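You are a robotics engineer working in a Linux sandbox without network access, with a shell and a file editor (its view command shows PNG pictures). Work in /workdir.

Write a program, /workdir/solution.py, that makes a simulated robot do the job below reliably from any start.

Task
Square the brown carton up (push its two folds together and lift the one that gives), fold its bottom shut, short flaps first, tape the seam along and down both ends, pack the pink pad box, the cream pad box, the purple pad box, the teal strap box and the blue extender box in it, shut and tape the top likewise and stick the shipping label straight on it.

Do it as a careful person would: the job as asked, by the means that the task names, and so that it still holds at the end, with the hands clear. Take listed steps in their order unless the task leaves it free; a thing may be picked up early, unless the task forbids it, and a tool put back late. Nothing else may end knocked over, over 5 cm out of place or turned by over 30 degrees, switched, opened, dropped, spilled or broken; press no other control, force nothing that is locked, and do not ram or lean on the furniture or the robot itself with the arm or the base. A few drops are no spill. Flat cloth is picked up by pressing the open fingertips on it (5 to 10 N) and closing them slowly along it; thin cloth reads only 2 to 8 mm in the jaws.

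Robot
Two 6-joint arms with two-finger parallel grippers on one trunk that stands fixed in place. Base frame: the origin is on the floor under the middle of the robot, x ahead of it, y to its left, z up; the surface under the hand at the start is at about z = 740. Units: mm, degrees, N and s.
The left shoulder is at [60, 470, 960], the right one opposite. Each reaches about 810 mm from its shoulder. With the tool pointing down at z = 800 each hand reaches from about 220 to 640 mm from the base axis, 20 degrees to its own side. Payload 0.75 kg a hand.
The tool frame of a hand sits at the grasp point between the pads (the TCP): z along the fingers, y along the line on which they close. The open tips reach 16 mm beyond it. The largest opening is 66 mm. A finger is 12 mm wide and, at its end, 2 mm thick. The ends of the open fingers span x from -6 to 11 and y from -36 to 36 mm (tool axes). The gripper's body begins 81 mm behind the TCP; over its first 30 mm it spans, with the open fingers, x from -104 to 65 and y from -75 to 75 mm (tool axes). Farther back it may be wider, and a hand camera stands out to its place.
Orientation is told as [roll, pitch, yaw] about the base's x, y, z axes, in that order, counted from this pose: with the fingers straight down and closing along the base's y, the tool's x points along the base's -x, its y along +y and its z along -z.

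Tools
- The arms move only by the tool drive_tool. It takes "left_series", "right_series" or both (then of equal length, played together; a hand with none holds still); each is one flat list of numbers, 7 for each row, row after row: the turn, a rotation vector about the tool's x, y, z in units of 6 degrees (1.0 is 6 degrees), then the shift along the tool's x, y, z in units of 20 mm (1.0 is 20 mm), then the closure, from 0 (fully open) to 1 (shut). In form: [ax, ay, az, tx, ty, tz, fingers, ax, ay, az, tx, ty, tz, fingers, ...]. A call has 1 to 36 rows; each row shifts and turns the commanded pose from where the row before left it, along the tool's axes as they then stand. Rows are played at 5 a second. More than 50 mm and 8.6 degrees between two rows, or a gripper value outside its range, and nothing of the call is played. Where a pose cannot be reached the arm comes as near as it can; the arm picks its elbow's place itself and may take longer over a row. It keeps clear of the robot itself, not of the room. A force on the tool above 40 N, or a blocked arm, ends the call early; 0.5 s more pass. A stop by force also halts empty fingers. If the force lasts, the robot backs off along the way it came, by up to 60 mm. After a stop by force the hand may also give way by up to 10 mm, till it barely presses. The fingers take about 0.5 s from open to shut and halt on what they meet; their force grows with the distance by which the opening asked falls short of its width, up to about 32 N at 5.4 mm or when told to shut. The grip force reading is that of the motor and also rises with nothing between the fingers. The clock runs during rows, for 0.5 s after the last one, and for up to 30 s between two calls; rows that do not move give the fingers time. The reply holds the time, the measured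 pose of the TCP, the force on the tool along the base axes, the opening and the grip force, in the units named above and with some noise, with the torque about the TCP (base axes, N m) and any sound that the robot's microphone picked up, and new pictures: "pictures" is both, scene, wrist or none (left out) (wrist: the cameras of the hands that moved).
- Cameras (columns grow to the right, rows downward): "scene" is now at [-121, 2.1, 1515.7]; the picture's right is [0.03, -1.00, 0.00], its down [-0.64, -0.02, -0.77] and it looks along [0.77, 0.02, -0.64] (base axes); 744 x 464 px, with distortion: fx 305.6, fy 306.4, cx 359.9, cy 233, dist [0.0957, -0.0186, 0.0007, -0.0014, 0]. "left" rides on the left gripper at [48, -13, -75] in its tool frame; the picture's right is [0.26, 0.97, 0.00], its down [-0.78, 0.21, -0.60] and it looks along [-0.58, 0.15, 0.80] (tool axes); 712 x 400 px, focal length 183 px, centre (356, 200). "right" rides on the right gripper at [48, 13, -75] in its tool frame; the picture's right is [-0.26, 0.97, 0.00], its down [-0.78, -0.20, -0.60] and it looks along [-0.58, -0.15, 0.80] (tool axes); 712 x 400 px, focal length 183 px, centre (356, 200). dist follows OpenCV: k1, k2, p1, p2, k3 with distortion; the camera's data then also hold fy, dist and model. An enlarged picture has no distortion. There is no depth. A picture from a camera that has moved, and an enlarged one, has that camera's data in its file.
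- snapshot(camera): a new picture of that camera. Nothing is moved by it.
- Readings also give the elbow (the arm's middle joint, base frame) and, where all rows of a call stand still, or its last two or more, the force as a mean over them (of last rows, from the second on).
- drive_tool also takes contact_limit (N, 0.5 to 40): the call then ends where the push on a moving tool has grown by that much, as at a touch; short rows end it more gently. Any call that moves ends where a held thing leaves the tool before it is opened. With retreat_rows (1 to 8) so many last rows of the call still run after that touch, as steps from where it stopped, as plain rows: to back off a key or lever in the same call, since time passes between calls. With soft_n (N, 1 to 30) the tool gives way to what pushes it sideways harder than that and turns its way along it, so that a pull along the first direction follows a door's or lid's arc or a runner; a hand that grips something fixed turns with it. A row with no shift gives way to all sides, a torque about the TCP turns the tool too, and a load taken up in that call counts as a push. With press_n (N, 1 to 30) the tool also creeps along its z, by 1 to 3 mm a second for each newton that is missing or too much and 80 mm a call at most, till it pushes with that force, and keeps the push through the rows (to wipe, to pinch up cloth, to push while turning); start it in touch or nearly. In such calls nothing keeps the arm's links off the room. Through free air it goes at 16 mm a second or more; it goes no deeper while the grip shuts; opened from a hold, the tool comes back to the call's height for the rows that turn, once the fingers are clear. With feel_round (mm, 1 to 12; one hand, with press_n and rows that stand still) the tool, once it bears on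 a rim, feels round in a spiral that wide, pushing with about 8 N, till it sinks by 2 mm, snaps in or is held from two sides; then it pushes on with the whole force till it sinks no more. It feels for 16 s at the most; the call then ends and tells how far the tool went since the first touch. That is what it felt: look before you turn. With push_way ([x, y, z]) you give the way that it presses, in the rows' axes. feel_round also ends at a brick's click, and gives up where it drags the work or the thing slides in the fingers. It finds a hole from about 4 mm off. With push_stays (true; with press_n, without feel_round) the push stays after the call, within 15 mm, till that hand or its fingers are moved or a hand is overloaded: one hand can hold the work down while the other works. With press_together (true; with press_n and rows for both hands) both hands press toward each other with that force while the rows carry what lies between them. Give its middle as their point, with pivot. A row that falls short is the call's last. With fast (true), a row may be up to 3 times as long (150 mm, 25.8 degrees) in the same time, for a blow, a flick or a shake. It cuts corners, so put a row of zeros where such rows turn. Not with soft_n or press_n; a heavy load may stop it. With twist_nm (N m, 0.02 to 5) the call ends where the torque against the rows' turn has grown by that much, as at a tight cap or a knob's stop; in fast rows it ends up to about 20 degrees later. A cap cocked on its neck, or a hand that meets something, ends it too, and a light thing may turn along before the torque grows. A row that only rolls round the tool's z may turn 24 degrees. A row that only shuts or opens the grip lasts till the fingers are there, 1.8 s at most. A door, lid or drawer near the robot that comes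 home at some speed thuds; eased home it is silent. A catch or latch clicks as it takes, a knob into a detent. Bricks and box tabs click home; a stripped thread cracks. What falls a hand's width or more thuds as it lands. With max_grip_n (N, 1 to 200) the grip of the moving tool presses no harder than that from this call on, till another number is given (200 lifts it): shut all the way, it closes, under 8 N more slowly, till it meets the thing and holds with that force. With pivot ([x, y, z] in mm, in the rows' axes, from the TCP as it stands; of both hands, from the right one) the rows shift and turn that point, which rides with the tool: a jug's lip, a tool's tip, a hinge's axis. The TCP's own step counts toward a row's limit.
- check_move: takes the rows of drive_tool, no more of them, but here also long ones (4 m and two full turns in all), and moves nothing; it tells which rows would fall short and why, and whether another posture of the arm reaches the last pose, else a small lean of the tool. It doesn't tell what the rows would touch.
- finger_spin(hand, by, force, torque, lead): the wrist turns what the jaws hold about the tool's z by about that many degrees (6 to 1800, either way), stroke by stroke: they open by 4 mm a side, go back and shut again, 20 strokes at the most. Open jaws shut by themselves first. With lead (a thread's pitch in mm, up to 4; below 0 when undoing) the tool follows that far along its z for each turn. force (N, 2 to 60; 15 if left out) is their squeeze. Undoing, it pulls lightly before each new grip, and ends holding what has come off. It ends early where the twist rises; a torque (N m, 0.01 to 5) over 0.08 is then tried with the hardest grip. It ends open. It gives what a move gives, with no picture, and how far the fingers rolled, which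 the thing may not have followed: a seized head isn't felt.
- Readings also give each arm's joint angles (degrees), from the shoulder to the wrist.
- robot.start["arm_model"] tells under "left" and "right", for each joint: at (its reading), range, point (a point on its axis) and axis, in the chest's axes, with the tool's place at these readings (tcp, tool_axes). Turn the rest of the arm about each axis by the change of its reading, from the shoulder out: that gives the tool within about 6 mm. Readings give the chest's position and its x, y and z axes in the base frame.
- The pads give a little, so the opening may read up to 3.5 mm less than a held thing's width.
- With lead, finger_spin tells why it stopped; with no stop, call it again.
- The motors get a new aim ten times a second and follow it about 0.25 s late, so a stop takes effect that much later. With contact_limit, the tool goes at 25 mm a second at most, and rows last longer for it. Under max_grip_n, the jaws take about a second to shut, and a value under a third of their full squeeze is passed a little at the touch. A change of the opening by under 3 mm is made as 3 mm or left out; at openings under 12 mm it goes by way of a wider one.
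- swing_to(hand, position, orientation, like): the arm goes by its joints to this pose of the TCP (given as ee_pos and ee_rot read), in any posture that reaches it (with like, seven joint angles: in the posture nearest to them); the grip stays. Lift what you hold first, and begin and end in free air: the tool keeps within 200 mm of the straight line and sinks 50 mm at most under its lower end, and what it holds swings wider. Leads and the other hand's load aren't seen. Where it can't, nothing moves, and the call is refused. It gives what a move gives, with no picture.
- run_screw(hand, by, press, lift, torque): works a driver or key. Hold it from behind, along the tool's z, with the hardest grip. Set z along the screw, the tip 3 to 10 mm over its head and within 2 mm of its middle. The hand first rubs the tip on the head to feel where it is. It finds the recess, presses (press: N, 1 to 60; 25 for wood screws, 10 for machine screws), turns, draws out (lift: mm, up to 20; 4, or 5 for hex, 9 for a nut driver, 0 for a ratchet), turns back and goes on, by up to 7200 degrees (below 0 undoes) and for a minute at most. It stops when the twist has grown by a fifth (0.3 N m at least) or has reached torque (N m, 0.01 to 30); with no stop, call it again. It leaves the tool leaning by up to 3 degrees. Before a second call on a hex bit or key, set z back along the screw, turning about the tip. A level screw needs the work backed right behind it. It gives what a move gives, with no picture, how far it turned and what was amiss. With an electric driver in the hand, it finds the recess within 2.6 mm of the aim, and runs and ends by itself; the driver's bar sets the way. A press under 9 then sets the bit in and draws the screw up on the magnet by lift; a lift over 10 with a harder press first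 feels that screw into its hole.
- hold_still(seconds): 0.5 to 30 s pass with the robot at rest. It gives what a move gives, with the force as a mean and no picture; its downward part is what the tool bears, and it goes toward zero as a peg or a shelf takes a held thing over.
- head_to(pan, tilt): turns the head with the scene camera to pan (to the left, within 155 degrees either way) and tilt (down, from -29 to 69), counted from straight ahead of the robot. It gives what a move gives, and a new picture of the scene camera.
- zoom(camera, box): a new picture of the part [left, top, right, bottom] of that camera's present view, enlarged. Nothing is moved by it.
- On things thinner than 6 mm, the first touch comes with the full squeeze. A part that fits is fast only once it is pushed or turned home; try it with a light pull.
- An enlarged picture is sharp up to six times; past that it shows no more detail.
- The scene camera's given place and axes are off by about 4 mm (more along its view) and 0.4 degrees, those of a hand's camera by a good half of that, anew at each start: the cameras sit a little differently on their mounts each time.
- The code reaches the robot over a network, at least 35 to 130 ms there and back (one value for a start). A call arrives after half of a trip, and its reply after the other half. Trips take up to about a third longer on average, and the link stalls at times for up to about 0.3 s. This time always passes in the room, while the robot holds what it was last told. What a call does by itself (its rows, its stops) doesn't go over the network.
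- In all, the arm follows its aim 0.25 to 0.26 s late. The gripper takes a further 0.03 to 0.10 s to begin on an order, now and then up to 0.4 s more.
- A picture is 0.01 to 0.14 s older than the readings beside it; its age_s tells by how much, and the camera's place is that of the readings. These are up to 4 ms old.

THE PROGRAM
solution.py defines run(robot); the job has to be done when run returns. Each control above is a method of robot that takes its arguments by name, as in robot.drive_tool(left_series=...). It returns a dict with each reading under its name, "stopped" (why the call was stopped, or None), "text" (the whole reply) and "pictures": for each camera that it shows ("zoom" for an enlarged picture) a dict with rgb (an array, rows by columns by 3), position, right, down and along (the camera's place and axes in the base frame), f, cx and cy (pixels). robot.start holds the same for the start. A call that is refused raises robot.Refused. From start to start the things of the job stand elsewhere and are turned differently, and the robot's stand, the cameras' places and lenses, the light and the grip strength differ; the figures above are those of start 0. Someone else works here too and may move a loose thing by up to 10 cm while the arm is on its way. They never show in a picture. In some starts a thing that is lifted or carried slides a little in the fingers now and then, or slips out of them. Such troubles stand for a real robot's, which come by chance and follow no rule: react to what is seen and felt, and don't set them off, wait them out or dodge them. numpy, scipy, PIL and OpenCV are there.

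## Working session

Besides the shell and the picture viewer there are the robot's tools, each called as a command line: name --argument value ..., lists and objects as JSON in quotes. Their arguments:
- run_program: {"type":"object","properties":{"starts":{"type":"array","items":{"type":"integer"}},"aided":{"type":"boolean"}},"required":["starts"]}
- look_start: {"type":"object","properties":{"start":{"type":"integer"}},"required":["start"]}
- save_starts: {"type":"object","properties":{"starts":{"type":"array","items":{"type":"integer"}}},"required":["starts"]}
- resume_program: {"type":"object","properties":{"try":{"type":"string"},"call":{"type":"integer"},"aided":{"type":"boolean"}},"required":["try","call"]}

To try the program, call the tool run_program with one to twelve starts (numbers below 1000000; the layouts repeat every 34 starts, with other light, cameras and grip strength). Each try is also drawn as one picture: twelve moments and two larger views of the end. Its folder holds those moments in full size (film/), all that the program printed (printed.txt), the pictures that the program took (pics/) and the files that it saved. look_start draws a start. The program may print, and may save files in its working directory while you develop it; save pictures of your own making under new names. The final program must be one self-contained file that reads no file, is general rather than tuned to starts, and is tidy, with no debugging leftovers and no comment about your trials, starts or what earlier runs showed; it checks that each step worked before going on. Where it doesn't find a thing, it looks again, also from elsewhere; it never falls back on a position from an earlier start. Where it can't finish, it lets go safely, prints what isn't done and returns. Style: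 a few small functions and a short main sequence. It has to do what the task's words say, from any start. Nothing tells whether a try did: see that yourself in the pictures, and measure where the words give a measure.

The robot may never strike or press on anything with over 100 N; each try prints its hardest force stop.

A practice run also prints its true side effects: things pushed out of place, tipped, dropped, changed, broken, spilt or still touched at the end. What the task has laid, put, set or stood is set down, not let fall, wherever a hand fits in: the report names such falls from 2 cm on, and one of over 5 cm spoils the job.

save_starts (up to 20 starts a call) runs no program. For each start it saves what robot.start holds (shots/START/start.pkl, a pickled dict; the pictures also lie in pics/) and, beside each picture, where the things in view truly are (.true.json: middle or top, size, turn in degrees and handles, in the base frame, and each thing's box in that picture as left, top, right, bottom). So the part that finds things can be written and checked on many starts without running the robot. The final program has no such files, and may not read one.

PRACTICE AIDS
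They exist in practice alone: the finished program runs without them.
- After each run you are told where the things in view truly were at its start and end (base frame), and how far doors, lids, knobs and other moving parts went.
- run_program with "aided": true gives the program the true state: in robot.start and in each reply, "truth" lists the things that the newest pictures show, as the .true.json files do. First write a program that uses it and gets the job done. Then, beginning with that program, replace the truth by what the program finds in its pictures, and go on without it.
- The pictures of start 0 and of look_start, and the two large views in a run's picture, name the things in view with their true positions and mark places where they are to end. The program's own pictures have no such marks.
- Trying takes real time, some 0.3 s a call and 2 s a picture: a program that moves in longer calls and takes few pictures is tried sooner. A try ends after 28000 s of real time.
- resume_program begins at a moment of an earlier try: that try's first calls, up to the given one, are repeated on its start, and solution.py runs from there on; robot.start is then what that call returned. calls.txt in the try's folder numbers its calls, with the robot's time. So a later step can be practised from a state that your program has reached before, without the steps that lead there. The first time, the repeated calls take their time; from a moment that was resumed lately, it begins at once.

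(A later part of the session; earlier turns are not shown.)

```bash
cd /workdir && cat dev/core.py
```

```text
"""Erect a carton, tape its bottom, pack it, tape its top and label it.

Lengths are in mm, angles in degrees. A pose is (position, rotation matrix) in the base frame.
"""
from contextlib import suppress
from functools import partial

import cv2
import numpy as np
from scipy.spatial.transform import Rotation

HANDS = ("left", "right")
X, Y, Z = np.eye(3)
TABLE, FREE_AIR = 740.0, 1090.0
DOWN = np.diag([-1.0, 1.0, -1.0])
SHOULDER = {"left": np.array([60.0, 470.0, 960.0]), "right": np.array([60.0, -470.0, 960.0])}
MIRROR = {"left": np.array([-1, 1, 1, -1, 1, -1]), "right": np.ones(6)}
JOINT_RANGE = np.array([[-175, -104, 2, -175, -105, -175], [175, 70, 178, 175, 126, 175]])
STIFFNESS = np.array([160, 210, 250, 70, 70, 10])  # of the joints, N m per radian
OPEN, SHUT = 0.0, 1.0


class Failed(Exception):
    """A step of the job could not be done."""


class Refused(Failed):
    """The robot would not make a move."""


# ---------------------------------------------------------------- geometry

def vec(*values):
    return np.array(values, float)


def norm(v):
    return float(np.linalg.norm(v))


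def unit(v):
    return np.asarray(v, float) / norm(v)


def sin(deg):
    return np.sin(np.radians(deg))


def cos(deg):
    return np.cos(np.radians(deg))


def wrap(deg, period=360):
    return (deg + period / 2) % period - period / 2


def heading(v):
    return float(np.degrees(np.arctan2(v[1], v[0])))


def spin(rotvec):
    return cv2.Rodrigues(np.radians(np.asarray(rotvec, float)))[0]


def turn(axis, deg):
    return spin(unit(axis) * deg)


def rotvec(R):
    return Rotation.from_matrix(R).as_rotvec(degrees=True)


def opening(mm):
    return 1 - mm / 66


def aim(z, y):
    """Tool axes with the fingers along z, closing as nearly as possible along y."""
    z = unit(z)
    y = unit(y - np.dot(y, z) * z)
    return np.column_stack([np.cross(y, z), y, z])


def between(a, b, share):
    return a[0] + (b[0] - a[0]) * share, a[1] @ spin(rotvec(a[1].T @ b[1]) * share)


def forward(hand, q):
    R = turn(Z, q[0]) @ turn(Y, q[1])
    elbow = SHOULDER[hand] + R @ vec(60, 0, 300)
    R = R @ turn(Y, q[2])
    wrist = elbow + 300 * R[:, 2]
    R = R @ turn(Z, q[3]) @ turn(Y, q[4]) @ turn(Z, q[5])
    return wrist + 200 * R[:, 2], R


def inverse(hand, p, R, flipped=False, reach=605.9):
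    """Joint angles for a pose; where the wrist would be beyond reach, those of the stretched arm."""
    w = p - 200 * R[:, 2] - SHOULDER[hand]
    upper, fore = np.hypot(60, 300), 300.0
    d = min(norm(w), reach)
    lean = np.degrees(np.arctan2(np.hypot(w[0], w[1]), w[2]))
    shoulder = lean - np.degrees(np.arccos((upper**2 + d**2 - fore**2) / (2 * upper * d)) + np.arctan2(60, 300))
    forearm = lean + np.degrees(np.arccos((fore**2 + d**2 - upper**2) / (2 * fore * d)))
    M = (turn(Z, heading(w)) @ turn(Y, forearm)).T @ R
    roll, pitch, twist = heading(M[:, 2]), np.degrees(np.arccos(np.clip(M[2, 2], -1, 1))), heading([-M[2, 0], M[2, 1]])
    if flipped:
        roll, pitch, twist = wrap(roll + 180), -pitch, wrap(twist + 180)
    return vec(heading(w), shoulder, forearm - shoulder, roll, pitch, twist)


def shifted(hand, q, by):
    """The change of the first three joints that shifts the tool by so much."""
    return np.linalg.solve(np.column_stack([forward(hand, q + d)[0] - forward(hand, q)[0] for d in np.eye(6)[:3]]), by)


def next_joints(hand, p, R, last):
    """Joint angles for a pose close to the last ones. Where a straight wrist would make the forearm spin, the tool stays a little turned."""
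    q = min((inverse(hand, p, R, flipped, 602) for flipped in (False, True)), key=lambda q: abs(wrap(q[3] - last[3])))
    q = last + wrap(q - last)
    excess = q[3] - np.clip(q[3], last[3] - 3 * abs(q[4]), last[3] + 3 * abs(q[4]))
    if excess and q[2] > 40:
        q[3:] = q[3] - excess, q[4] * cos(excess), q[5] + excess
        q[:3] += shifted(hand, q, p - forward(hand, q)[0])
    return q


def slack(hand, p, R, flipped=False):
    """Degrees left to the nearest joint limit, to the stretched elbow or to the straight wrist."""
    q = inverse(hand, p, R, flipped)
    return min((q - JOINT_RANGE[0]).min(), (JOINT_RANGE[1] - q).min(), q[2] - 20, abs(q[4]) - 5)


def ease(hand, way, flipped):
    """The least slack along straight lines through some poses."""
    poses = [between(a, b, k / 6) for a, b in zip(way, way[1:]) for k in range(6)] + [way[-1][:2]]
    jump = np.abs(np.diff([inverse(hand, *pose, flipped) for pose in poses], axis=0)).max(initial=0)
    return min(slack(hand, *pose, flipped) for pose in poses) - max(0, jump - 60)


def comfort(hand, poses):
    """The least slack over some poses, in the posture that suits them best."""
    return max(min(slack(hand, *pose[:2], flipped) for pose in poses) for flipped in (False, True))


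def rising(hand, pose, flipped):
    """Poses from this one up into the free air: straight up if the arm can do that, else with the wrist held still."""
    path = [(pose[0] + up * Z, pose[1]) for up in np.arange(0, max(1, FREE_AIR + 35 - pose[0][2]), 35)]
    if ease(hand, [path[0], path[-1]], flipped) > 8:
        return path
    q, path = inverse(hand, *pose[:2], flipped), path[:1]
    while path[-1][0][2] < FREE_AIR and len(path) < 16:
        p = path[-1][0]
        out = (p - SHOULDER[hand]) * vec(1, 1, 0)
        drift = np.clip(35 - norm(out) / 10, -16, 16) * np.interp(p[2], [900, 1100], [0.25, 1])
        step = shifted(hand, q, 32 * Z + drift * unit(out))
        q[:3] += step / max(1, np.abs(step).max() / 7)
        path.append(forward(hand, q))
    return path


# ---------------------------------------------------------------- the robot

class Arm:
    """One arm: its calibration, its last reading and the pose that it is told to hold."""

    def __init__(self, hand):
        self.hand = hand
        self.errors = np.zeros(15)  # joint zeros, place of the base, turn and shift of the camera
        self.closure, self.sense, self.source = OPEN, np.zeros(6), None

    def update(self, reply):
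        get = lambda name: np.array(reply[f"{self.hand}_{name}"], float)
        self.read = get("ee_pos"), Rotation.from_euler("xyz", get("ee_rot"), degrees=True).as_matrix() @ DOWN
        self.joints = np.delete(get("joint angles"), 2) * MIRROR[self.hand]
        self.force, self.width = get("force"), float(get("gripper_width"))
        self.flipped = self.joints[4] < 0

    def corrected(self, read, joints, errors):
        (p0, R0), (p1, R1) = forward(self.hand, joints), forward(self.hand, joints + errors[:6])
        return read[0] + p1 - p0 + errors[6:9], R1 @ R0.T @ read[1]

    @property
    def pose(self):
        return self.corrected(self.read, self.joints, self.errors)

    def rest(self):
        """Takes the measured pose as the commanded one, as the robot does after a stop."""
        self.told, self.goal, self.aimed, self.trim, self.load = self.read, self.pose, self.joints, np.zeros(6), 0

    @property
    def miss(self):
        """The shift and the turn that would take the tool to its goal."""
        return np.r_[self.goal[0] - self.pose[0], rotvec(self.goal[1] @ self.pose[1].T)]

    def order(self, p, R, near):
        """What to ask for, against zero errors, sag and friction, so that the tool truly gets to (p, R) in a posture near that one."""
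        q = next_joints(self.hand, p + self.trim[:3] - self.errors[6:9], spin(self.trim[3:]) @ R, near + self.errors[:6]) - self.errors[:6]
        q = np.clip(q, *(JOINT_RANGE + [[2, 2, 14, 2, 1.5, 2], [-2] * 6]))
        heights = np.array([at[2] + vec(-100, 16) * axes[2, 2] for at, axes in (forward(self.hand, q + d) for d in np.eye(7, 6))])
        to_mass, to_tips = (heights[6] - heights[:6]).T / np.radians(1000)
        q += np.degrees(self.load * to_tips / STIFFNESS)
        self.sense = np.clip(self.sense + (q - self.aimed) / 0.15, -1, 1)
        self.goal, self.aimed = (p, R), q
        sag = vec(0, 3, 0, 3.3, 3.3, 0) * to_mass + vec(0, -0.2, 0.5, 0, 0, 0)
        friction = vec(0.2, 0.35 + 1.25 * abs(to_mass[1]), 0.45, 0.18, 0.2, 0.2)
        return forward(self.hand, q - sag + friction * self.sense)


class Rig:
    """Moves the arms to true poses in the base frame and takes calibrated pictures."""

    def __init__(self, robot):
        self.robot = robot
        self.arms = {hand: Arm(hand) for hand in HANDS}
        self.left, self.right = self.arms.values()
        self.scene_errors = np.zeros(6)
        self.white, self.places, self.attempt = {}, {}, 0
        self.scene = self.edge = self.gun_home = self.work_place = None
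        for arm in self.arms.values():
            arm.update(robot.start)
            arm.rest()

    def call(self, name, **args):
        try:
            reply = getattr(self.robot, name)(**args)
        except self.robot.Refused as refusal:
            raise Refused(str(refusal)) from None
        if "left_ee_pos" in reply:
            for arm in self.arms.values():
                arm.update(reply)
        return reply

    def drive(self, arms, name, **args):
        """Makes a call that moves these arms, and fails if they did not get through it. Returns the sounds heard."""
        try:
            reply = self.call(name, **args)
            if reply["stopped"] or "out of reach" in reply["text"]:
                raise Failed(f"a move was cut short: {reply['stopped'] or 'out of reach'}")
        except Failed:
            for arm in arms:
                arm.rest()
            raise
        return [word for line in reply["text"].splitlines() if line.startswith("heard:") for word in line.replace(",", " ").split()[1:]]

    def swing(self, arm, p, R, flips=(False,)):
        """Takes the arm by its joints to a pose, in the nearest of these postures, arching over the lower of the two ends."""
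        start = arm.joints
        end = min((inverse(arm.hand, p, R, flipped) for flipped in flips), key=lambda q: norm(q - start))
        legs = int(np.abs(end - start).max() // (65 if start[4] * end[4] > 0 else 35)) + 1
        shares, done, floor = np.linspace(0, 1, legs + 1)[1:].tolist(), 0.0, min(arm.pose[0][2], p[2])
        arm.trim = np.zeros(6)
        while shares:
            q = start + (end - start) * shares[0]
            while shares[0] < 1 and forward(arm.hand, q)[0][2] < floor and q[1] > JOINT_RANGE[0, 1] + 10:
                q[1] -= 3
            arm.told = arm.order(*forward(arm.hand, q), q - arm.errors[:6])
            like = np.insert(q * MIRROR[arm.hand], 2, 0)
            angles = Rotation.from_matrix(arm.told[1] @ DOWN).as_euler("xyz", degrees=True)
            try:
                self.drive([arm], "swing_to", hand=arm.hand, position=arm.told[0].tolist(), orientation=angles.tolist(), like=like.tolist())
                done = shares.pop(0)
            except Refused:
                if (shares[0] - done) * legs < 0.2:
                    raise
                shares.insert(0, (done + shares[0]) / 2)

    def play(self, paths, **options):
        """Plays one pose a row for each arm in paths. Returns the sounds heard."""
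        count, heard = max(map(len, paths.values())), []
        for first in range(0, count, 36):
            series = {}
            for arm, path in paths.items():
                rows = series[f"{arm.hand}_series"] = []
                for i in range(first, min(count, first + 36)):
                    p, R, *closure = path[min(i, len(path) - 1)]
                    arm.closure = closure[0] if closure else arm.closure
                    p, R = arm.order(p, R, arm.aimed)
                    shift, twist = arm.told[1].T @ (p - arm.told[0]), rotvec(arm.told[1].T @ R)
                    shift, twist = shift / max(1, norm(shift) / 49.5), twist / max(1, norm(twist) / 8.5)
                    arm.told = arm.told[0] + arm.told[1] @ shift, arm.told[1] @ spin(twist)
                    rows += [*(twist / 6).tolist(), *(shift / 20).tolist(), float(arm.closure)]
            heard += self.drive(paths, "drive_tool", **series, **options)
        return heard

    def move(self, ways, step=40, **options):
        """Takes each arm along straight lines through its list of poses, all in time with each other."""
        paths = {arm: [arm.goal] for arm in ways}
        for leg in range(max(map(len, ways.values()))):
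            ends = {arm: way[min(leg, len(way) - 1)] for arm, way in ways.items()}
            starts = {arm: path[-1] for arm, path in paths.items()}
            rows = max(max(norm(ends[a][0] - starts[a][0]) / step, norm(rotvec(starts[a][1].T @ ends[a][1])) / 7.5) for a in ways)
            rows = max(1, int(np.ceil(rows)))
            for arm, end in ends.items():
                paths[arm] += [(*between(starts[arm], end, (i + 1) / rows), *end[2:]) for i in range(rows)]
        return self.play({arm: path[1:] for arm, path in paths.items()}, **options)

    def go(self, arm, *way, **options):
        return self.move({arm: way}, **options)

    def shift(self, arm, by, **options):
        return self.go(arm, (arm.goal[0] + by, arm.goal[1]), **options)

    def leave(self, *arms):
        """Lifts the arms into the free air."""
        paths = {arm: rising(arm.hand, arm.goal, arm.flipped)[1:] for arm in arms if arm.goal[0][2] < FREE_AIR}
        if paths:
            self.play(paths)

    def enter(self, ways):
        """Brings each arm from above to the first of its poses, in the posture that suits them all."""
        self.leave(*ways)
        paths = {}
        for arm, way in ways.items():
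            flipped = ease(arm.hand, way, True) > ease(arm.hand, way, False)
            paths[arm] = [(*pose, *way[0][2:]) for pose in rising(arm.hand, way[0], flipped)[::-1]]
            self.swing(arm, *paths[arm][0][:2], [flipped])
        return self.play(paths)

    def settle(self, *arms, within=1.5, tries=3, ways=1):
        """Trims the command till the soft joints have truly brought each tool to its goal, in these ways of the six."""
        for _ in range(tries):
            off = [arm for arm in arms if norm(arm.miss * ways) > within]
            if not off:
                break
            for arm in off:
                arm.trim = np.clip(arm.trim + 0.8 * arm.miss * ways, -20, 20)
            self.play({arm: [arm.goal] * 2 for arm in off})

    def press_in(self, poses, depths, lag):
        """Takes arms through poses(depth), depth by depth, till they trail by lag in all or meet a firm push. Returns that depth."""
        for depth in depths:
            self.move({arm: [pose] for arm, pose in poses(depth).items()}, step=5)
            ways = {arm: unit(pose[0] - arm.goal[0]) for arm, pose in poses(depth + 1).items()}
            note(f"   press {depth}", [(round(arm.miss[:3] @ way), round(norm(arm.force))) for arm, way in ways.items()])
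            if sum(arm.miss[:3] @ way for arm, way in ways.items()) > lag or max(norm(arm.force) for arm in ways) > 31:
                break
        return depth

    def bear(self, arm, load):
        """Presses the fingertips straight down with so many newtons, by bending each soft joint as far as that takes."""
        for arm.load in np.linspace(arm.load, load, 3)[1:]:
            self.play({arm: [arm.goal] * 2})

    def grip(self, arm, closure, **options):
        """Moves the fingers. A stop by force halts them but eases the arm, so they get a second go."""
        with suppress(Failed):
            return self.play({arm: [(*arm.goal, closure)] * 3}, **options)
        self.play({arm: [(*arm.goal, closure)] * 3}, **options)

    def take(self, arm, source, force=200):
        """Grips a thing that can be set down again at the pose source."""
        arm.source = source
        self.grip(arm, SHUT, max_grip_n=force)

    def release(self, arm, width):
        arm.source = None
        self.grip(arm, opening(width), max_grip_n=200)

    def look_ahead(self):
        self.scene = View(self, "scene", self.call("head_to", pan=0, tilt=45)["pictures"]["scene"])

    def snap(self, camera):
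        return View(self, camera, self.call("snapshot", camera=camera)["pictures"][camera])

    def zoom(self, points, view=None, margin=0.12):
        """An enlarged picture of the part of a camera's view that holds these points."""
        view = view or self.scene
        pixels, size = view.project(points), np.array(view.rgb.shape[1::-1])
        middle, span = (pixels.max(0) + pixels.min(0)) / 2, np.ptp(pixels, axis=0)
        half = size / 2 * np.clip((span / size).max() * (1 + 2 * margin), 1 / 6, 0.9)
        middle = np.clip(middle, half, size - half)
        box = [int(round(c)) for c in (*(middle - half), *(middle + half))]
        return View(self, view.camera, self.call("zoom", camera=view.camera, box=box)["pictures"]["zoom"])


# ---------------------------------------------------------------- pictures

class View:
    """A picture, with its colours balanced and its camera put where it truly is."""

    def __init__(self, rig, camera, picture):
        self.camera, self.rgb = camera, picture["rgb"]
        self.focal = vec(picture["f"], picture.get("fy", picture["f"]))
        self.centre = vec(picture["cx"], picture["cy"]) - 0.5
        self.dist = np.array(picture.get("dist", np.zeros(5)), float)
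        axes = np.column_stack([picture["right"], picture["down"], picture["along"]])
        self.given = np.array(picture["position"], float), Rotation.from_matrix(axes).as_matrix()
        self.arm = rig.arms.get(camera)
        if self.arm:
            self.read, self.joints = self.arm.read, self.arm.joints
        self.place(self.arm.errors if self.arm else rig.scene_errors)
        if camera not in rig.white:
            rig.white[camera] = white_of(self.rgb)
        self.colour = cv2.GaussianBlur(self.rgb.astype(np.float32), (0, 0), 0.8) / rig.white[camera]

    def place(self, errors):
        p, R = self.given
        if self.arm:
            self.tool = self.arm.corrected(self.read, self.joints, errors)
            carry = self.tool[1] @ self.read[1].T
            p, R = self.tool[0] + carry @ (p - self.read[0]), carry @ R
        self.eye, self.axes = p + R @ errors[-3:], R @ spin(errors[-6:-3])

    def project(self, points):
        local = (np.reshape(points, (-1, 3)) - self.eye) @ self.axes
        xy = local[:, :2] / np.maximum(local[:, 2:], 1.0)
        r2 = np.minimum((xy**2).sum(1, keepdims=True), 3.0)
        return self.centre + self.focal * xy * (1 + self.dist[0] * r2 + self.dist[1] * r2**2)

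    def onto(self, pixels, z):
        """The points at height z that these pixels show."""
        xy = seen = (np.reshape(pixels, (-1, 2)) - self.centre) / self.focal
        for _ in range(6):
            r2 = (xy**2).sum(1, keepdims=True)
            xy = seen / (1 + self.dist[0] * r2 + self.dist[1] * r2**2)
        rays = np.c_[xy, np.ones(len(xy))] @ self.axes.T
        return self.eye + rays * (z - self.eye[2]) / np.minimum(rays[:, 2:], -1e-3)

    def sample(self, image, pixels):
        """Values of an image at these pixels; not a number outside it."""
        maps = np.reshape(pixels, (-1, np.shape(pixels)[-2], 2)).astype(np.float32)
        values = cv2.remap(image, maps[..., 0], maps[..., 1], cv2.INTER_LINEAR, borderValue=(np.nan,) * 3)
        return values.reshape(np.shape(pixels)[:-1] + image.shape[2:])


def white_of(rgb):
    """The camera's colour cast, from the grey room that fills most of a wide picture."""
    pixels = cv2.blur(rgb.astype(np.float32), (5, 5)).reshape(-1, 3) + 1
    pixels = pixels[(pixels.mean(1) > np.percentile(pixels.mean(1), 50)) & (pixels.max(1) < 250)]
    tint = np.log(pixels / pixels[:, 1:2])
    grey = np.median(tint, axis=0)
    for reach in (0.2, 0.1, 0.05):
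        near = np.abs(tint - grey).max(1) < reach
        grey = np.median(tint[near], axis=0) if near.any() else grey
    return (np.exp(grey) * np.median(pixels[near, 1] if near.any() else pixels[:, 1])).astype(np.float32)


def tints(colour):
    """Brightness, red against blue, and green against both."""
    r, g, b = np.moveaxis(np.log(np.maximum(colour, 0) + 0.02), -1, 0)
    return colour.max(-1), r - b, g - (r + b) / 2
```

```bash
cd /workdir && sed -n 80,95p runs/104_start85/log.txt | cut -c1-260; echo; sed -n 425,468p runs/104_start85/log.txt | cut -c1-220
```

```text
[169]   far C [294.0, -227.0, 876.0] -78.0 tilt 90 back.b=90 back.wall=89 front.b=48 left.b=91 left.wall=91 right.b=90 right.wall=91
[171]   L open C [295.0, -226.0, 876.0] -79.0 tilt 90 back.b=90 back.wall=88 front.b=26 left.b=91 left.wall=92 right.b=90 right.wall=92 L p[ 291.5 -128.6  953.2] e[ 2.2 -0.2  7.3] er[-0.5 -0.5 -0.1] F[-2.  2. -4.] w30.1
[172]   L up C [295.0, -226.0, 876.0] -79.0 tilt 90 back.b=90 back.wall=88 front.b=26 left.b=90 left.wall=92 right.b=90 right.wall=92 L p[ 303.2 -120.4  978.4] e[ 2.7 -0.6 -2. ] er[-0.2  0.  -0. ] F[-0. -0. -7.] w30.1
[174]   locate carton with its bottom ajar scene [ 381.5 -201.8  -76.6] score 0.86 match 0.54
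[178]   round C [295.0, -226.0, 876.0] -79.0 tilt 90 back.b=90 back.wall=88 front.b=26 left.b=90 left.wall=92 right.b=90
[189] CK held_bottom t=287.2 C [293.0, -226.0, 876.0] -79.0 tilt 90 back.b=90 back.wall=88 front.b=90 front.t=3 left.b=90 left.wall=92 right.b=90
[190]   follow [ 378.5 -198.   -78.4] 0.35 
[191]   locate tape gun scene [ 463.  -393.7    8.3] score 0.55 match 0.73
[198]   locate tape gun right [ 464.9 -394.3    8. ] score 0.80 match 1.00
[198]   seen [ 463.  -393.7    8.3] [ 464.9 -394.3    8. ] OLD [425.0, -412.0, 769.0] yaw 8.0 tilt 0
[206]   at gun pivot 0.1 O-err [-9.3 19.9  1. ] w 46.0 
[209]   ! drive_tool ['right hand out of reach, approached as far as the arm can: row 3 (row 3: joint 4 at its end (1 is at the shoulder); short by 7.0 mm and 5.0 degrees)']
[209] FAILED tape_seam a move was cut short: out of reach C [293.0, -226.0, 876.0] -79.0 tilt 90 back.b=90 back.wall=88 front.b=90 left.b=90 left.wall=92 right.wall=92
[209]   where L p[ 357.8 -129.5  944.4] e[-1.   0.6 -1.1] er[ 0.4  0.2 -0.3] F[-1.  2. 20.] w66.0 R p[ 374.8 -414.2  832.7] e[0. 0. 0.] er[0. 0. 0.] F[  2.   2. -18.] w22.0
[211]   ! drive_tool ['right hand out of reach, approached as far as the arm can: row 5 (row 5: joint 4 at its end (1 is at the shoulder); short by 22.0 mm and 4.0 degrees)']
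[215]   grip [-3.2 -0.3 -0.4  0.1  1.5  0.2] 0.75 n 1 pivot 0.3 O-err [-3.9 -5.2 -0.2] w 22.0 

[877]   best 17 50
[881]   locate label scene [ 701.7 -243.9   -3.1] score 0.34 match 0.33
[890]   label 50 [646.0, -245.0, 870.0] yaw -93.0 tilt 60 [723.0, -251.0, 777.0] yaw -93.0 tilt 0
[899]   hanging [-8.   0.4  0.3 15.7] 0.91 [351.0, -202.0, 916.0] yaw 13.0 tilt 39
[907] CK stick_label t=1360.5 C [483.0, -201.0, 792.0] -73.0 tilt 90 back.b=90 back.t=90 back.wall=88 front.t=90 left.t=90 right.b=90 right.t=90 right.wall=92
[908]   locate carton with its top shut scene [ 401.4 -219.1  -73.4] score 0.77 match 0.86
[909]   locate stuck label scene [ 355.9 -232.4  -73.8] score 0.87 match 1.00
[915]   pressed [355.0, -236.0, 845.0] yaw 16.0 tilt 0 C [485.0, -200.0, 792.0] -73.0 tilt 90 back.b=90 back.t=90 back.wall=88 front.b=90 front.t=90 left.t=90 right.b=90 right.t=90 right.wall=92 R p[ 370.1 -281.2  871.3]
[919]   locate carton with its top shut scene [ 403.  -218.1  -73.6] score 0.78 match 0.87
[920]   locate stuck label scene [ 357.6 -231.3  -73.8] score 0.86 match 1.00
[920]   skew -0.23487494212076854
[920] CK press_label t=1386.7 C [485.0, -200.0, 792.0] -73.0 tilt 90 back.b=90 back.t=90 back.wall=88 front.t=90 left.t=90 right.b=90 right.t=90 right.wall=92
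[922]   locate tape gun scene [ 479.8 -476.7   -7.6] score 0.85 match 0.96
[923]   locate tape gun scene [ 479.7 -476.7   -7.6] score 0.85 match 0.96
[930]   locate tape gun right [ 482.8 -476.9   -7.7] score 0.78 match 1.00
[930]   seen [ 479.7 -476.7   -7.6] [ 482.8 -476.9   -7.7] [439.0, -485.0, 769.0] yaw -8.0 tilt 0
[938]   at gun pivot 0.6 O-err [-4.5 -5.5  2. ] w 46.0 
[942]   grip [-3.   1.  -0.8 -0.4 -4.2  0.5] 0.76 n 1 pivot 0.1 O-err [-5.2 -4.2  0.2] w 22.0 
[950]   grip [ 0.4 -0.1  0.4  0.   1.4  0.2] 0.75 n 1 pivot 0.7 O-err [-4.  -5.1  0.9] w 22.0 
[955]   down pivot -4.1 O-err [-4.5 -4.8 -3.7] w 22.0  [439.0, -473.0, 770.0] yaw -6.0 tilt 1
[962]   locate tape gun scene [ 481.6 -464.2   -6.1] score 0.80 match 0.93
[963]   locate tape gun scene [ 481.5 -464.2   -6.1] score 0.86 match 0.96
[963] FAILED return_gun the tape gun is not in its place C [485.0, -200.0, 792.0] -73.0 tilt 90 back.b=90 back.t=90 back.wall=88 front.t=90 left.t=90 right.b=90 right.t=90 right.wall=92
[963]   where L p[ 218.   401.9 1100.5] e[-2.   1.9  0.5] er[-0.  -0.2  0.5] F[-0.  0.  0.] w66.0 R p[ 220.6 -400.3 1101.1] e[ 0.6 -0.3  1.1] er[ 0.1 -0.5 -0.2] F[ -6.  -6. -10.] w46.0
[975]   locate tape gun scene [ 481.5 -464.2   -6.2] score 0.86 match 0.96
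[976]   locate tape gun scene [ 481.5 -464.2   -6.1] score 0.86 match 0.96
[983]   locate tape gun right [ 484.3 -463.9   -6.1] score 0.75 match 1.00
[983]   seen [ 481.5 -464.2   -6.1] [ 484.3 -463.9   -6.1] [441.0, -474.0, 769.0] yaw -7.0 tilt 0
[991]   at gun pivot 0.9 O-err [-3.1 -6.   2.9] w 46.0 
[995]   grip [-3.7  1.2 -1.4 -0.3 -3.9  0.6] 0.78 n 1 pivot 0.4 O-err [-4.8 -4.2  1. ] w 22.0 
[1003]   grip [-0.4  0.2 -0.1 -0.1  1.6  0.2] 0.75 n 1 pivot 0.4 O-err [-3.9 -4.9  0.7] w 22.0 
[1008]   down pivot -3.9 O-err [-3.4 -5.6 -3.6] w 22.0  [438.0, -474.0, 770.0] yaw -6.0 tilt 1
[1015]   locate tape gun scene [ 481.3 -464.9   -6.2] score 0.80 match 0.93
[1016]   locate tape gun scene [ 481.3 -465.    -6.2] score 0.85 match 0.96
[1016] FAILED return_gun the tape gun is not in its place C [485.0, -200.0, 792.0] -73.0 tilt 90 back.t=90 back.wall=88 front.t=90 left.t=90 right.t=90 right.wall=92
[1016]   where L p[ 218.2  399.9 1100.1] e[-1.8 -0.1  0.1] er[ 0.  -0.3 -0.4] F[ 2. -1.  1.] w66.0 R p[ 220.5 -399.8 1101.2] e[0.5 0.2 1.2] er[ 0.1 -0.3 -0.1] F[ -6.  -3. -10.] w46.0
[1028]   locate tape gun scene [ 481.3 -465.    -6.2] score 0.85 match 0.96
[1029]   locate tape gun scene [ 481.2 -465.    -6.2] score 0.85 match 0.96
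[1036]   locate tape gun right [ 485.  -464.9   -6.3] score 0.76 match 1.00
[1036]   seen [ 481.2 -465.    -6.2] [ 485.  -464.9   -6.3] [440.0, -474.0, 769.0] yaw -7.0 tilt 0
[1038]   ! drive_tool ["right hand out of reach, approached as far as the arm can: row 1 (row 1: the arm can't take that pose from this posture; short by 3.0 mm and 3.0 degrees)"]
[1038] FAILED return_gun a move was cut short: out of reach C [485.0, -200.0, 792.0] -73.0 tilt 90 back.t=90 back.wall=88 front.t=90 left.t=90 left.wall=92 right.t=90 right.wall=92
[1038]   where L p[ 220.   400.6 1099.4] e[ 0.   0.6 -0.6] er[ 0.2 -0.1 -0.1] F[ 3. -2.  2.] w66.0 R p[ 408.2 -481.7  807.7] e[0. 0. 0.] er[0. 0. 0.] F[ 2. -1.  5.] w46.0
[1054]   locate tape gun scene [ 481.3 -465.    -6.2] score 0.85 match 0.96
```

```bash
cd /workdir && for k in 85 90 91; do echo == $k; grep -n "tape gun\|at gun\| ! \|  down pivot" runs/104_start$k/log.txt | head -14 | cut -c1-240; done; head -3 runs/104_start85/kp.txt | cut -c1-400; ls runs/104_start85; cat dev/dbg.py | head -120
```

```text
== 85
13:[44]   locate tape gun scene [ 463.3 -391.5    8.6] score 0.84 match 0.96
87:[191]   locate tape gun scene [ 463.  -393.7    8.3] score 0.55 match 0.73
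88:[198]   locate tape gun right [ 464.9 -394.3    8. ] score 0.80 match 1.00
90:[206]   at gun pivot 0.1 O-err [-9.3 19.9  1. ] w 46.0 
91:[209]   ! drive_tool ['right hand out of reach, approached as far as the arm can: row 3 (row 3: joint 4 at its end (1 is at the shoulder); short by 7.0 mm and 5.0 degrees)']
94:[211]   ! drive_tool ['right hand out of reach, approached as far as the arm can: row 5 (row 5: joint 4 at its end (1 is at the shoulder); short by 22.0 mm and 4.0 degrees)']
96:[220]   down pivot -3.7 O-err [-0.7 -5.5 -3.2] w 22.0  [435.0, -475.0, 770.0] yaw -7.0 tilt 1
97:[227]   locate tape gun scene [ 477.4 -465.2   -6.2] score 0.82 match 0.91
99:[234]   locate tape gun scene [ 477.3 -465.1   -6.2] score 0.86 match 0.96
100:[241]   locate tape gun right [ 480.4 -465.6   -6.4] score 0.75 match 1.00
102:[249]   at gun pivot 0.2 O-err [-5.2 -5.6  1.9] w 46.0 
107:[264]   ! drive_tool ['heard: rip']
109:[265]   ! drive_tool ['heard: rip']
118:[273]   ! drive_tool ['heard: rip']
== 90
13:[46]   locate tape gun scene [ 487.6 -422.2    4.9] score 0.85 match 0.96
130:[278]   locate tape gun scene [ 488.5 -422.4    4.9] score 0.37 match 0.55
131:[279]   locate tape gun scene [ 488.9 -423.3    4.5] score 0.36 match 0.61
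132:[282]   locate tape gun right [ 482.7 -423.     4.7] score 0.79 match 1.00
133:[289]   locate tape gun right [ 481.3 -421.2    4.8] score 0.73 match 1.00
135:[297]   at gun pivot -1.0 O-err [-12.9  42.9  -2.8] w 46.3 
136:[299]   ! drive_tool ['right hand out of reach, approached as far as the arm can: row 7 (row 7: joint 4, 6 at its end (1 is at the shoulder); short by 15.0 mm and 9.0 degrees)']
140:[310]   down pivot -4.3 O-err [14.4  3.4 -7.4] w 21.8  [453.0, -486.0, 771.0] yaw -5.0 tilt 3
141:[317]   locate tape gun scene [ 494.6 -484.4   -5.4] score 0.84 match 0.92
143:[324]   locate tape gun scene [ 494.5 -484.4   -5.4] score 0.82 match 0.96
144:[332]   locate tape gun right [ 486.4 -483.8   -5.7] score 0.73 match 1.00
146:[340]   at gun pivot -0.3 O-err [ 4.3 13.5 -0.4] w 45.7 
151:[361]   ! drive_tool ['heard: rip']
154:[363]   ! drive_tool ['heard: rip']
== 91
13:[44]   locate tape gun scene [ 526.7 -417.8    3.5] score 0.84 match 0.95
86:[190]   locate tape gun scene [ 527.  -417.5    3.6] score 0.81 match 0.86
87:[197]   locate tape gun right [ 526.6 -419.5    3.7] score 0.78 match 1.00
89:[205]   at gun pivot -1.0 O-err [-5.5 21.3 -1. ] w 45.9 
90:[207]   ! drive_tool ['right hand out of reach, approached as far as the arm can: row 5 (row 5: joint 4, 6 at its end (1 is at the shoulder); short by 18.0 mm and 6.0 degrees)']
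94:[218]   down pivot -4.9 O-err [ 1.7 -2.6 -7.2] w 21.8  [496.0, -477.0, 772.0] yaw -4.0 tilt 5
95:[225]   locate tape gun scene [ 538.5 -467.    -3.7] score 0.83 match 0.91
97:[232]   locate tape gun scene [ 538.4 -467.    -3.8] score 0.82 match 0.96
98:[235]   locate tape gun right [ 538.9 -468.3   -3.5] score 0.80 match 1.00
100:[238]   at gun pivot -0.2 O-err [-3.2 -4.3  0.2] w 45.8 
105:[254]   ! drive_tool ['heard: rip']
107:[255]   ! drive_tool ['heard: rip']
117:[264]   ! drive_tool ['heard: rip']
122:[267]   ! drive_tool ['heard: rip']
left drive_tool -24.655 5.561 70.777 0.142 103.51 -24.589 -24.704 4.531 71.944 0.114 102.806 -24.676 -12.0 5.5 -8.4 -0.19 -0.19 -0.04
right drive_tool 60.245 16.712 56.631 -0.168 106.235 60.327 60.286 16.072 57.069 -0.273 105.904 60.305 -9.3 -15.9 -12.4 0.4 -0.13 0.0
left swing_to -23.429 -35.226 113.048 -0.117 101.03 -3.429 -23.39 -34.236 112.811 -0.197 101.313 -3.529 6.4 -4.1 8.5 0.29 0.27 0.07
at.pkl
calls.txt
ck_blue.pkl
ck_blue.txt
ck_bottom.pkl
ck_bottom.txt
ck_calibrate.pkl
ck_calibrate.txt
ck_cream.pkl
ck_cream.txt
ck_held_bottom.pkl
ck_held_bottom.txt
ck_held_top.pkl
ck_held_top.txt
ck_lay_on_side.pkl
ck_lay_on_side.txt
ck_pink.pkl
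ck_pink.txt
ck_press_label.pkl
ck_press_label.txt
ck_purple.pkl
ck_purple.txt
ck_square_up.pkl
ck_square_up.txt
ck_stand_upright.pkl
ck_stand_upright.txt
ck_stick_label.pkl
ck_stick_label.txt
ck_survey.pkl
ck_survey.txt
ck_teal.pkl
ck_teal.txt
ck_top.pkl
ck_top.txt
ck_turn_bottom_up.pkl
ck_turn_bottom_up.txt
film
film.png
kp.txt
log.txt
pics
printed.txt
solution.py


import json, time, pickle, traceback, os
np.set_printoptions(precision=1,suppress=True,linewidth=200)
G=None
def note(*a):
    with open('log.txt','a') as f: print(f"[{G.n if G else 0}]",*a,file=f)
class DRig(Rig):
    def __init__(s,robot):
        s.n=0; s.truth={}; s.seen=[]; s.reply=robot.start; s.took(robot.start); super().__init__(robot)
    def took(s,r):
        if 'truth' in r: s.seen=[t['name'] for t in r['truth']]
        for t in r.get('truth',[]): s.truth[t['name']]=t
    def call(s,name,**kw):
        s.n+=1
        try: r=super().call(name,**kw)
        except Failed as e:
            s.n-=1; note('REFUSED',name,str(e)[:300]); raise
        s.took(r)
        if name in('zoom','snapshot'):
            with open('at.pkl','ab') as f: pickle.dump((s.n,{h:(a.read,a.joints,a.width) for h,a in s.arms.items()},dict(s.places),{k:s.truth[k] for k in s.seen}),f)
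        if 'left_ee_pos' in r:
            s.reply=r
            if name in('drive_tool','hold_still','swing_to') and not r['stopped']:
                with open('kp.txt','a') as f:
                    for h,a in s.arms.items():
                        if h+'_series' in kw or kw.get('hand')==h: print(h,name,*np.round(np.r_[inverse(h,*a.told,a.flipped),inverse(h,*a.read,a.flipped),a.force,r[h+'_torque']],3).tolist(),file=f)
            extra=[l[:260] for l in r['text'].split('\n') if not l.startswith(('clock','left_','right_','chest','head pan','stops so far','left joints','right joints'))]
            if extra and name!='head_to': note('  !',name,extra)
        return r
    def show(s,tag,*arms):
        note(f"{tag}",*[f"{a.hand[0].upper()} p{a.pose[0]} e{a.pose[0]-a.goal[0]} er{rotvec(a.pose[1]@a.goal[1].T)} F{a.force.round()} w{a.width}" for a in arms or s.arms.values()])
    def peek(s,P,half=250):
        return s.zoom([P+half*d for d in (Y,-Y)],margin=0)
def state(g):
    T=g.truth; c=T.get('brown carton',{})
    return ' '.join(map(str,['C' if 'brown carton' in g.seen else 'C(old)',c.get('centre'),c.get('yaw'),'tilt',c.get('tilt'),*[f"{n[13:].replace(' flap','').replace('bottom','b').replace('top','t').replace(' ','.')}={T[n]['now']:.0f}" for n in sorted(g.seen) if 'now' in T[n] and (abs(T[n]['now'])>3 or 'wall' in n)]]))
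def thing(g,key):
    return ' '.join(('' if n in g.seen else 'OLD ')+f"{t['centre']} yaw {t.get('yaw')} tilt {t.get('tilt')}" for n,t in g.truth.items() if key in n)
def savepic(name,rgb): cv2.imwrite(name,np.ascontiguousarray(rgb[:,:,::-1]))
def ck(name,**st):
    g=G
    while os.path.exists(f'ck_{name}.pkl'): name+='+'
    d={k:v for k,v in g.__dict__.items() if k not in('robot','arms','left','right','scene','reply')}
    d['reply']={k:v for k,v in g.reply.items() if k!='pictures'}
    d['_arms']={h:dict(a.__dict__) for h,a in g.arms.items()}
    d['_scene']={k:v for k,v in g.scene.__dict__.items() if k not in('rgb','colour')}; d['_shape']=g.scene.rgb.shape
    pickle.dump((d,st),open(f'ck_{name}.pkl','wb')); open(f'ck_{name}.txt','w').write(f"{g.n} {g.reply['clock']}")
    note(f"CK {name} t={g.reply['clock']}",state(g))
def restore(robot):
    import base64,zlib
    d,st=pickle.loads(zlib.decompress(base64.b64decode(CK[min(CK,key=lambda t:abs(t-robot.start["clock"]))])))
    g=DRig.__new__(DRig); DRig.__init__(g,robot); arms=g.arms; g.__dict__.update(d)
    for h in HANDS: arms[h].__dict__.update(d['_arms'][h])
    g.scene=View.__new__(View); g.scene.__dict__.update(d['_scene']); g.scene.rgb=np.zeros(d['_shape'],np.uint8)
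    return g,st
def run(robot):
    global G
    G,st=restore(robot) if CK else (DRig(robot),{})
    env=globals(); env.update(st); env.update(g=G,rig=G,robot=robot)
    try: exec(CODE,env)
    except Exception as e:
        note('EXC',traceback.format_exc()[-900:]); print('EXC',repr(e)[:200]); G.show('at exc'); note(state(G))
        try: G.snap('scene')
        except Exception: pass

def R_yaw(R,yaw): return heading(R[:,0])+wrap(yaw-heading(R[:,0]),180)
def gunlog(g,rim=None,R=None,grip=None):
    if 'red tape gun' not in g.truth: return f'w {g.right.width} F {norm(g.right.force):.0f} miss {g.right.miss[:3]@R if rim is not None else 0}'
    A=g.right; T=g.truth['red tape gun']; O,ax=held_gun(A,grip or GUN_GRIP)
    c,h=np.array(T['centre']),np.array(T['handles'][0]); d=unit(c-h); n=unit(np.cross(d,ax[:,1])); a=turn(n,-10.6)@d; b=np.cross(n,a)
    s=f"pivot {np.degrees(np.arcsin(a@ax[:,2])):.1f} O-err {ax.T@(c+37*a+8.5*b-O)} w {A.width} {'' if 'red tape gun' in g.seen else 'OLD'}"
    if rim is None: return s
    C=g.truth['brown carton']; RT=turn(Z,R_yaw(R,C['yaw'])); cc=np.array(C['centre'],float)
    rimT=cc+RT[:,1]*86.75*np.sign((rim-cc)@RT[:,1]); rimT[2]=rim[2]
    lean=np.degrees(np.arctan2(a@R[:,0],-a[2])); tilt=np.degrees(np.arcsin(a@R[:,1]))
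    u=unit(Z-(Z@d)*d); v=np.cross(d,u); k=np.clip(cos(T['tilt'])/u[2],-1,1); zz=max((k*u+s_*np.sqrt(1-k*k)*v for s_ in(1,-1)),key=lambda z:z@ax[:,2]); axis=np.degrees(np.arcsin(RT.T@zz))[::2].round()
    return f"w {A.width} l {lean:.0f} t {tilt:.0f} ax {axis} m {(A.miss[:3]@R).round()} true {(RT.T@(c+141*a-51.5*b-rimT)).round()} mine {(R.T@(O+ax@ROLLER-rim)).round()} F {norm(A.force):.0f}"
def away(g,rim,R,grip):
    p,Q=gun_on(rim,R,-LONG-45,-30,40,grip); g.go(g.right,(p,Q),gun_on(rim,R,-LONG-45,70,30,grip),gun_on(rim,R,LONG,110,10,grip),step=15)
def inspect(g,rim,R):
    g.shift(g.left,70*Z); w=rim+R@vec(-LONG,0,-25); p=w+R@vec(-120,0,70)
    g.swing(g.left,p,aim(w-p,R[:,1])@turn(Y,20),(False,True)); v=g.snap('left')
    g.zoom([w+R@vec(0,a,b) for a in(-90,90) for b in(-60,50)],v)


def job(g,first=0,last=99):
    names=[(a[0] if a else f.__name__) for f,*a in JOB]
    first=names.index(first) if isinstance(first,str) else first; last=names.index(last) if isinstance(last,str) else last
    for name,step in list(zip(names,JOB))[first:last+1]:
        attempt(g,*step); ck(name)
        if name in('blue','press_label'): g.peek(frame(g.places['carton'])[0]+100*Z,190)
    note('JOB END')
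def inspect_r(g,rim,R):
    w=rim+R@vec(LONG,0,-25); p=w+R@vec(90,-30,130)
    g.swing(g.right,p,aim(w-p,-R[:,1])@turn(Y,20),(False,True)); v=g.snap('right')
    g.zoom([w+R@vec(0,a,b) for a in(-90,90) for b in(-60,50)],v)
```

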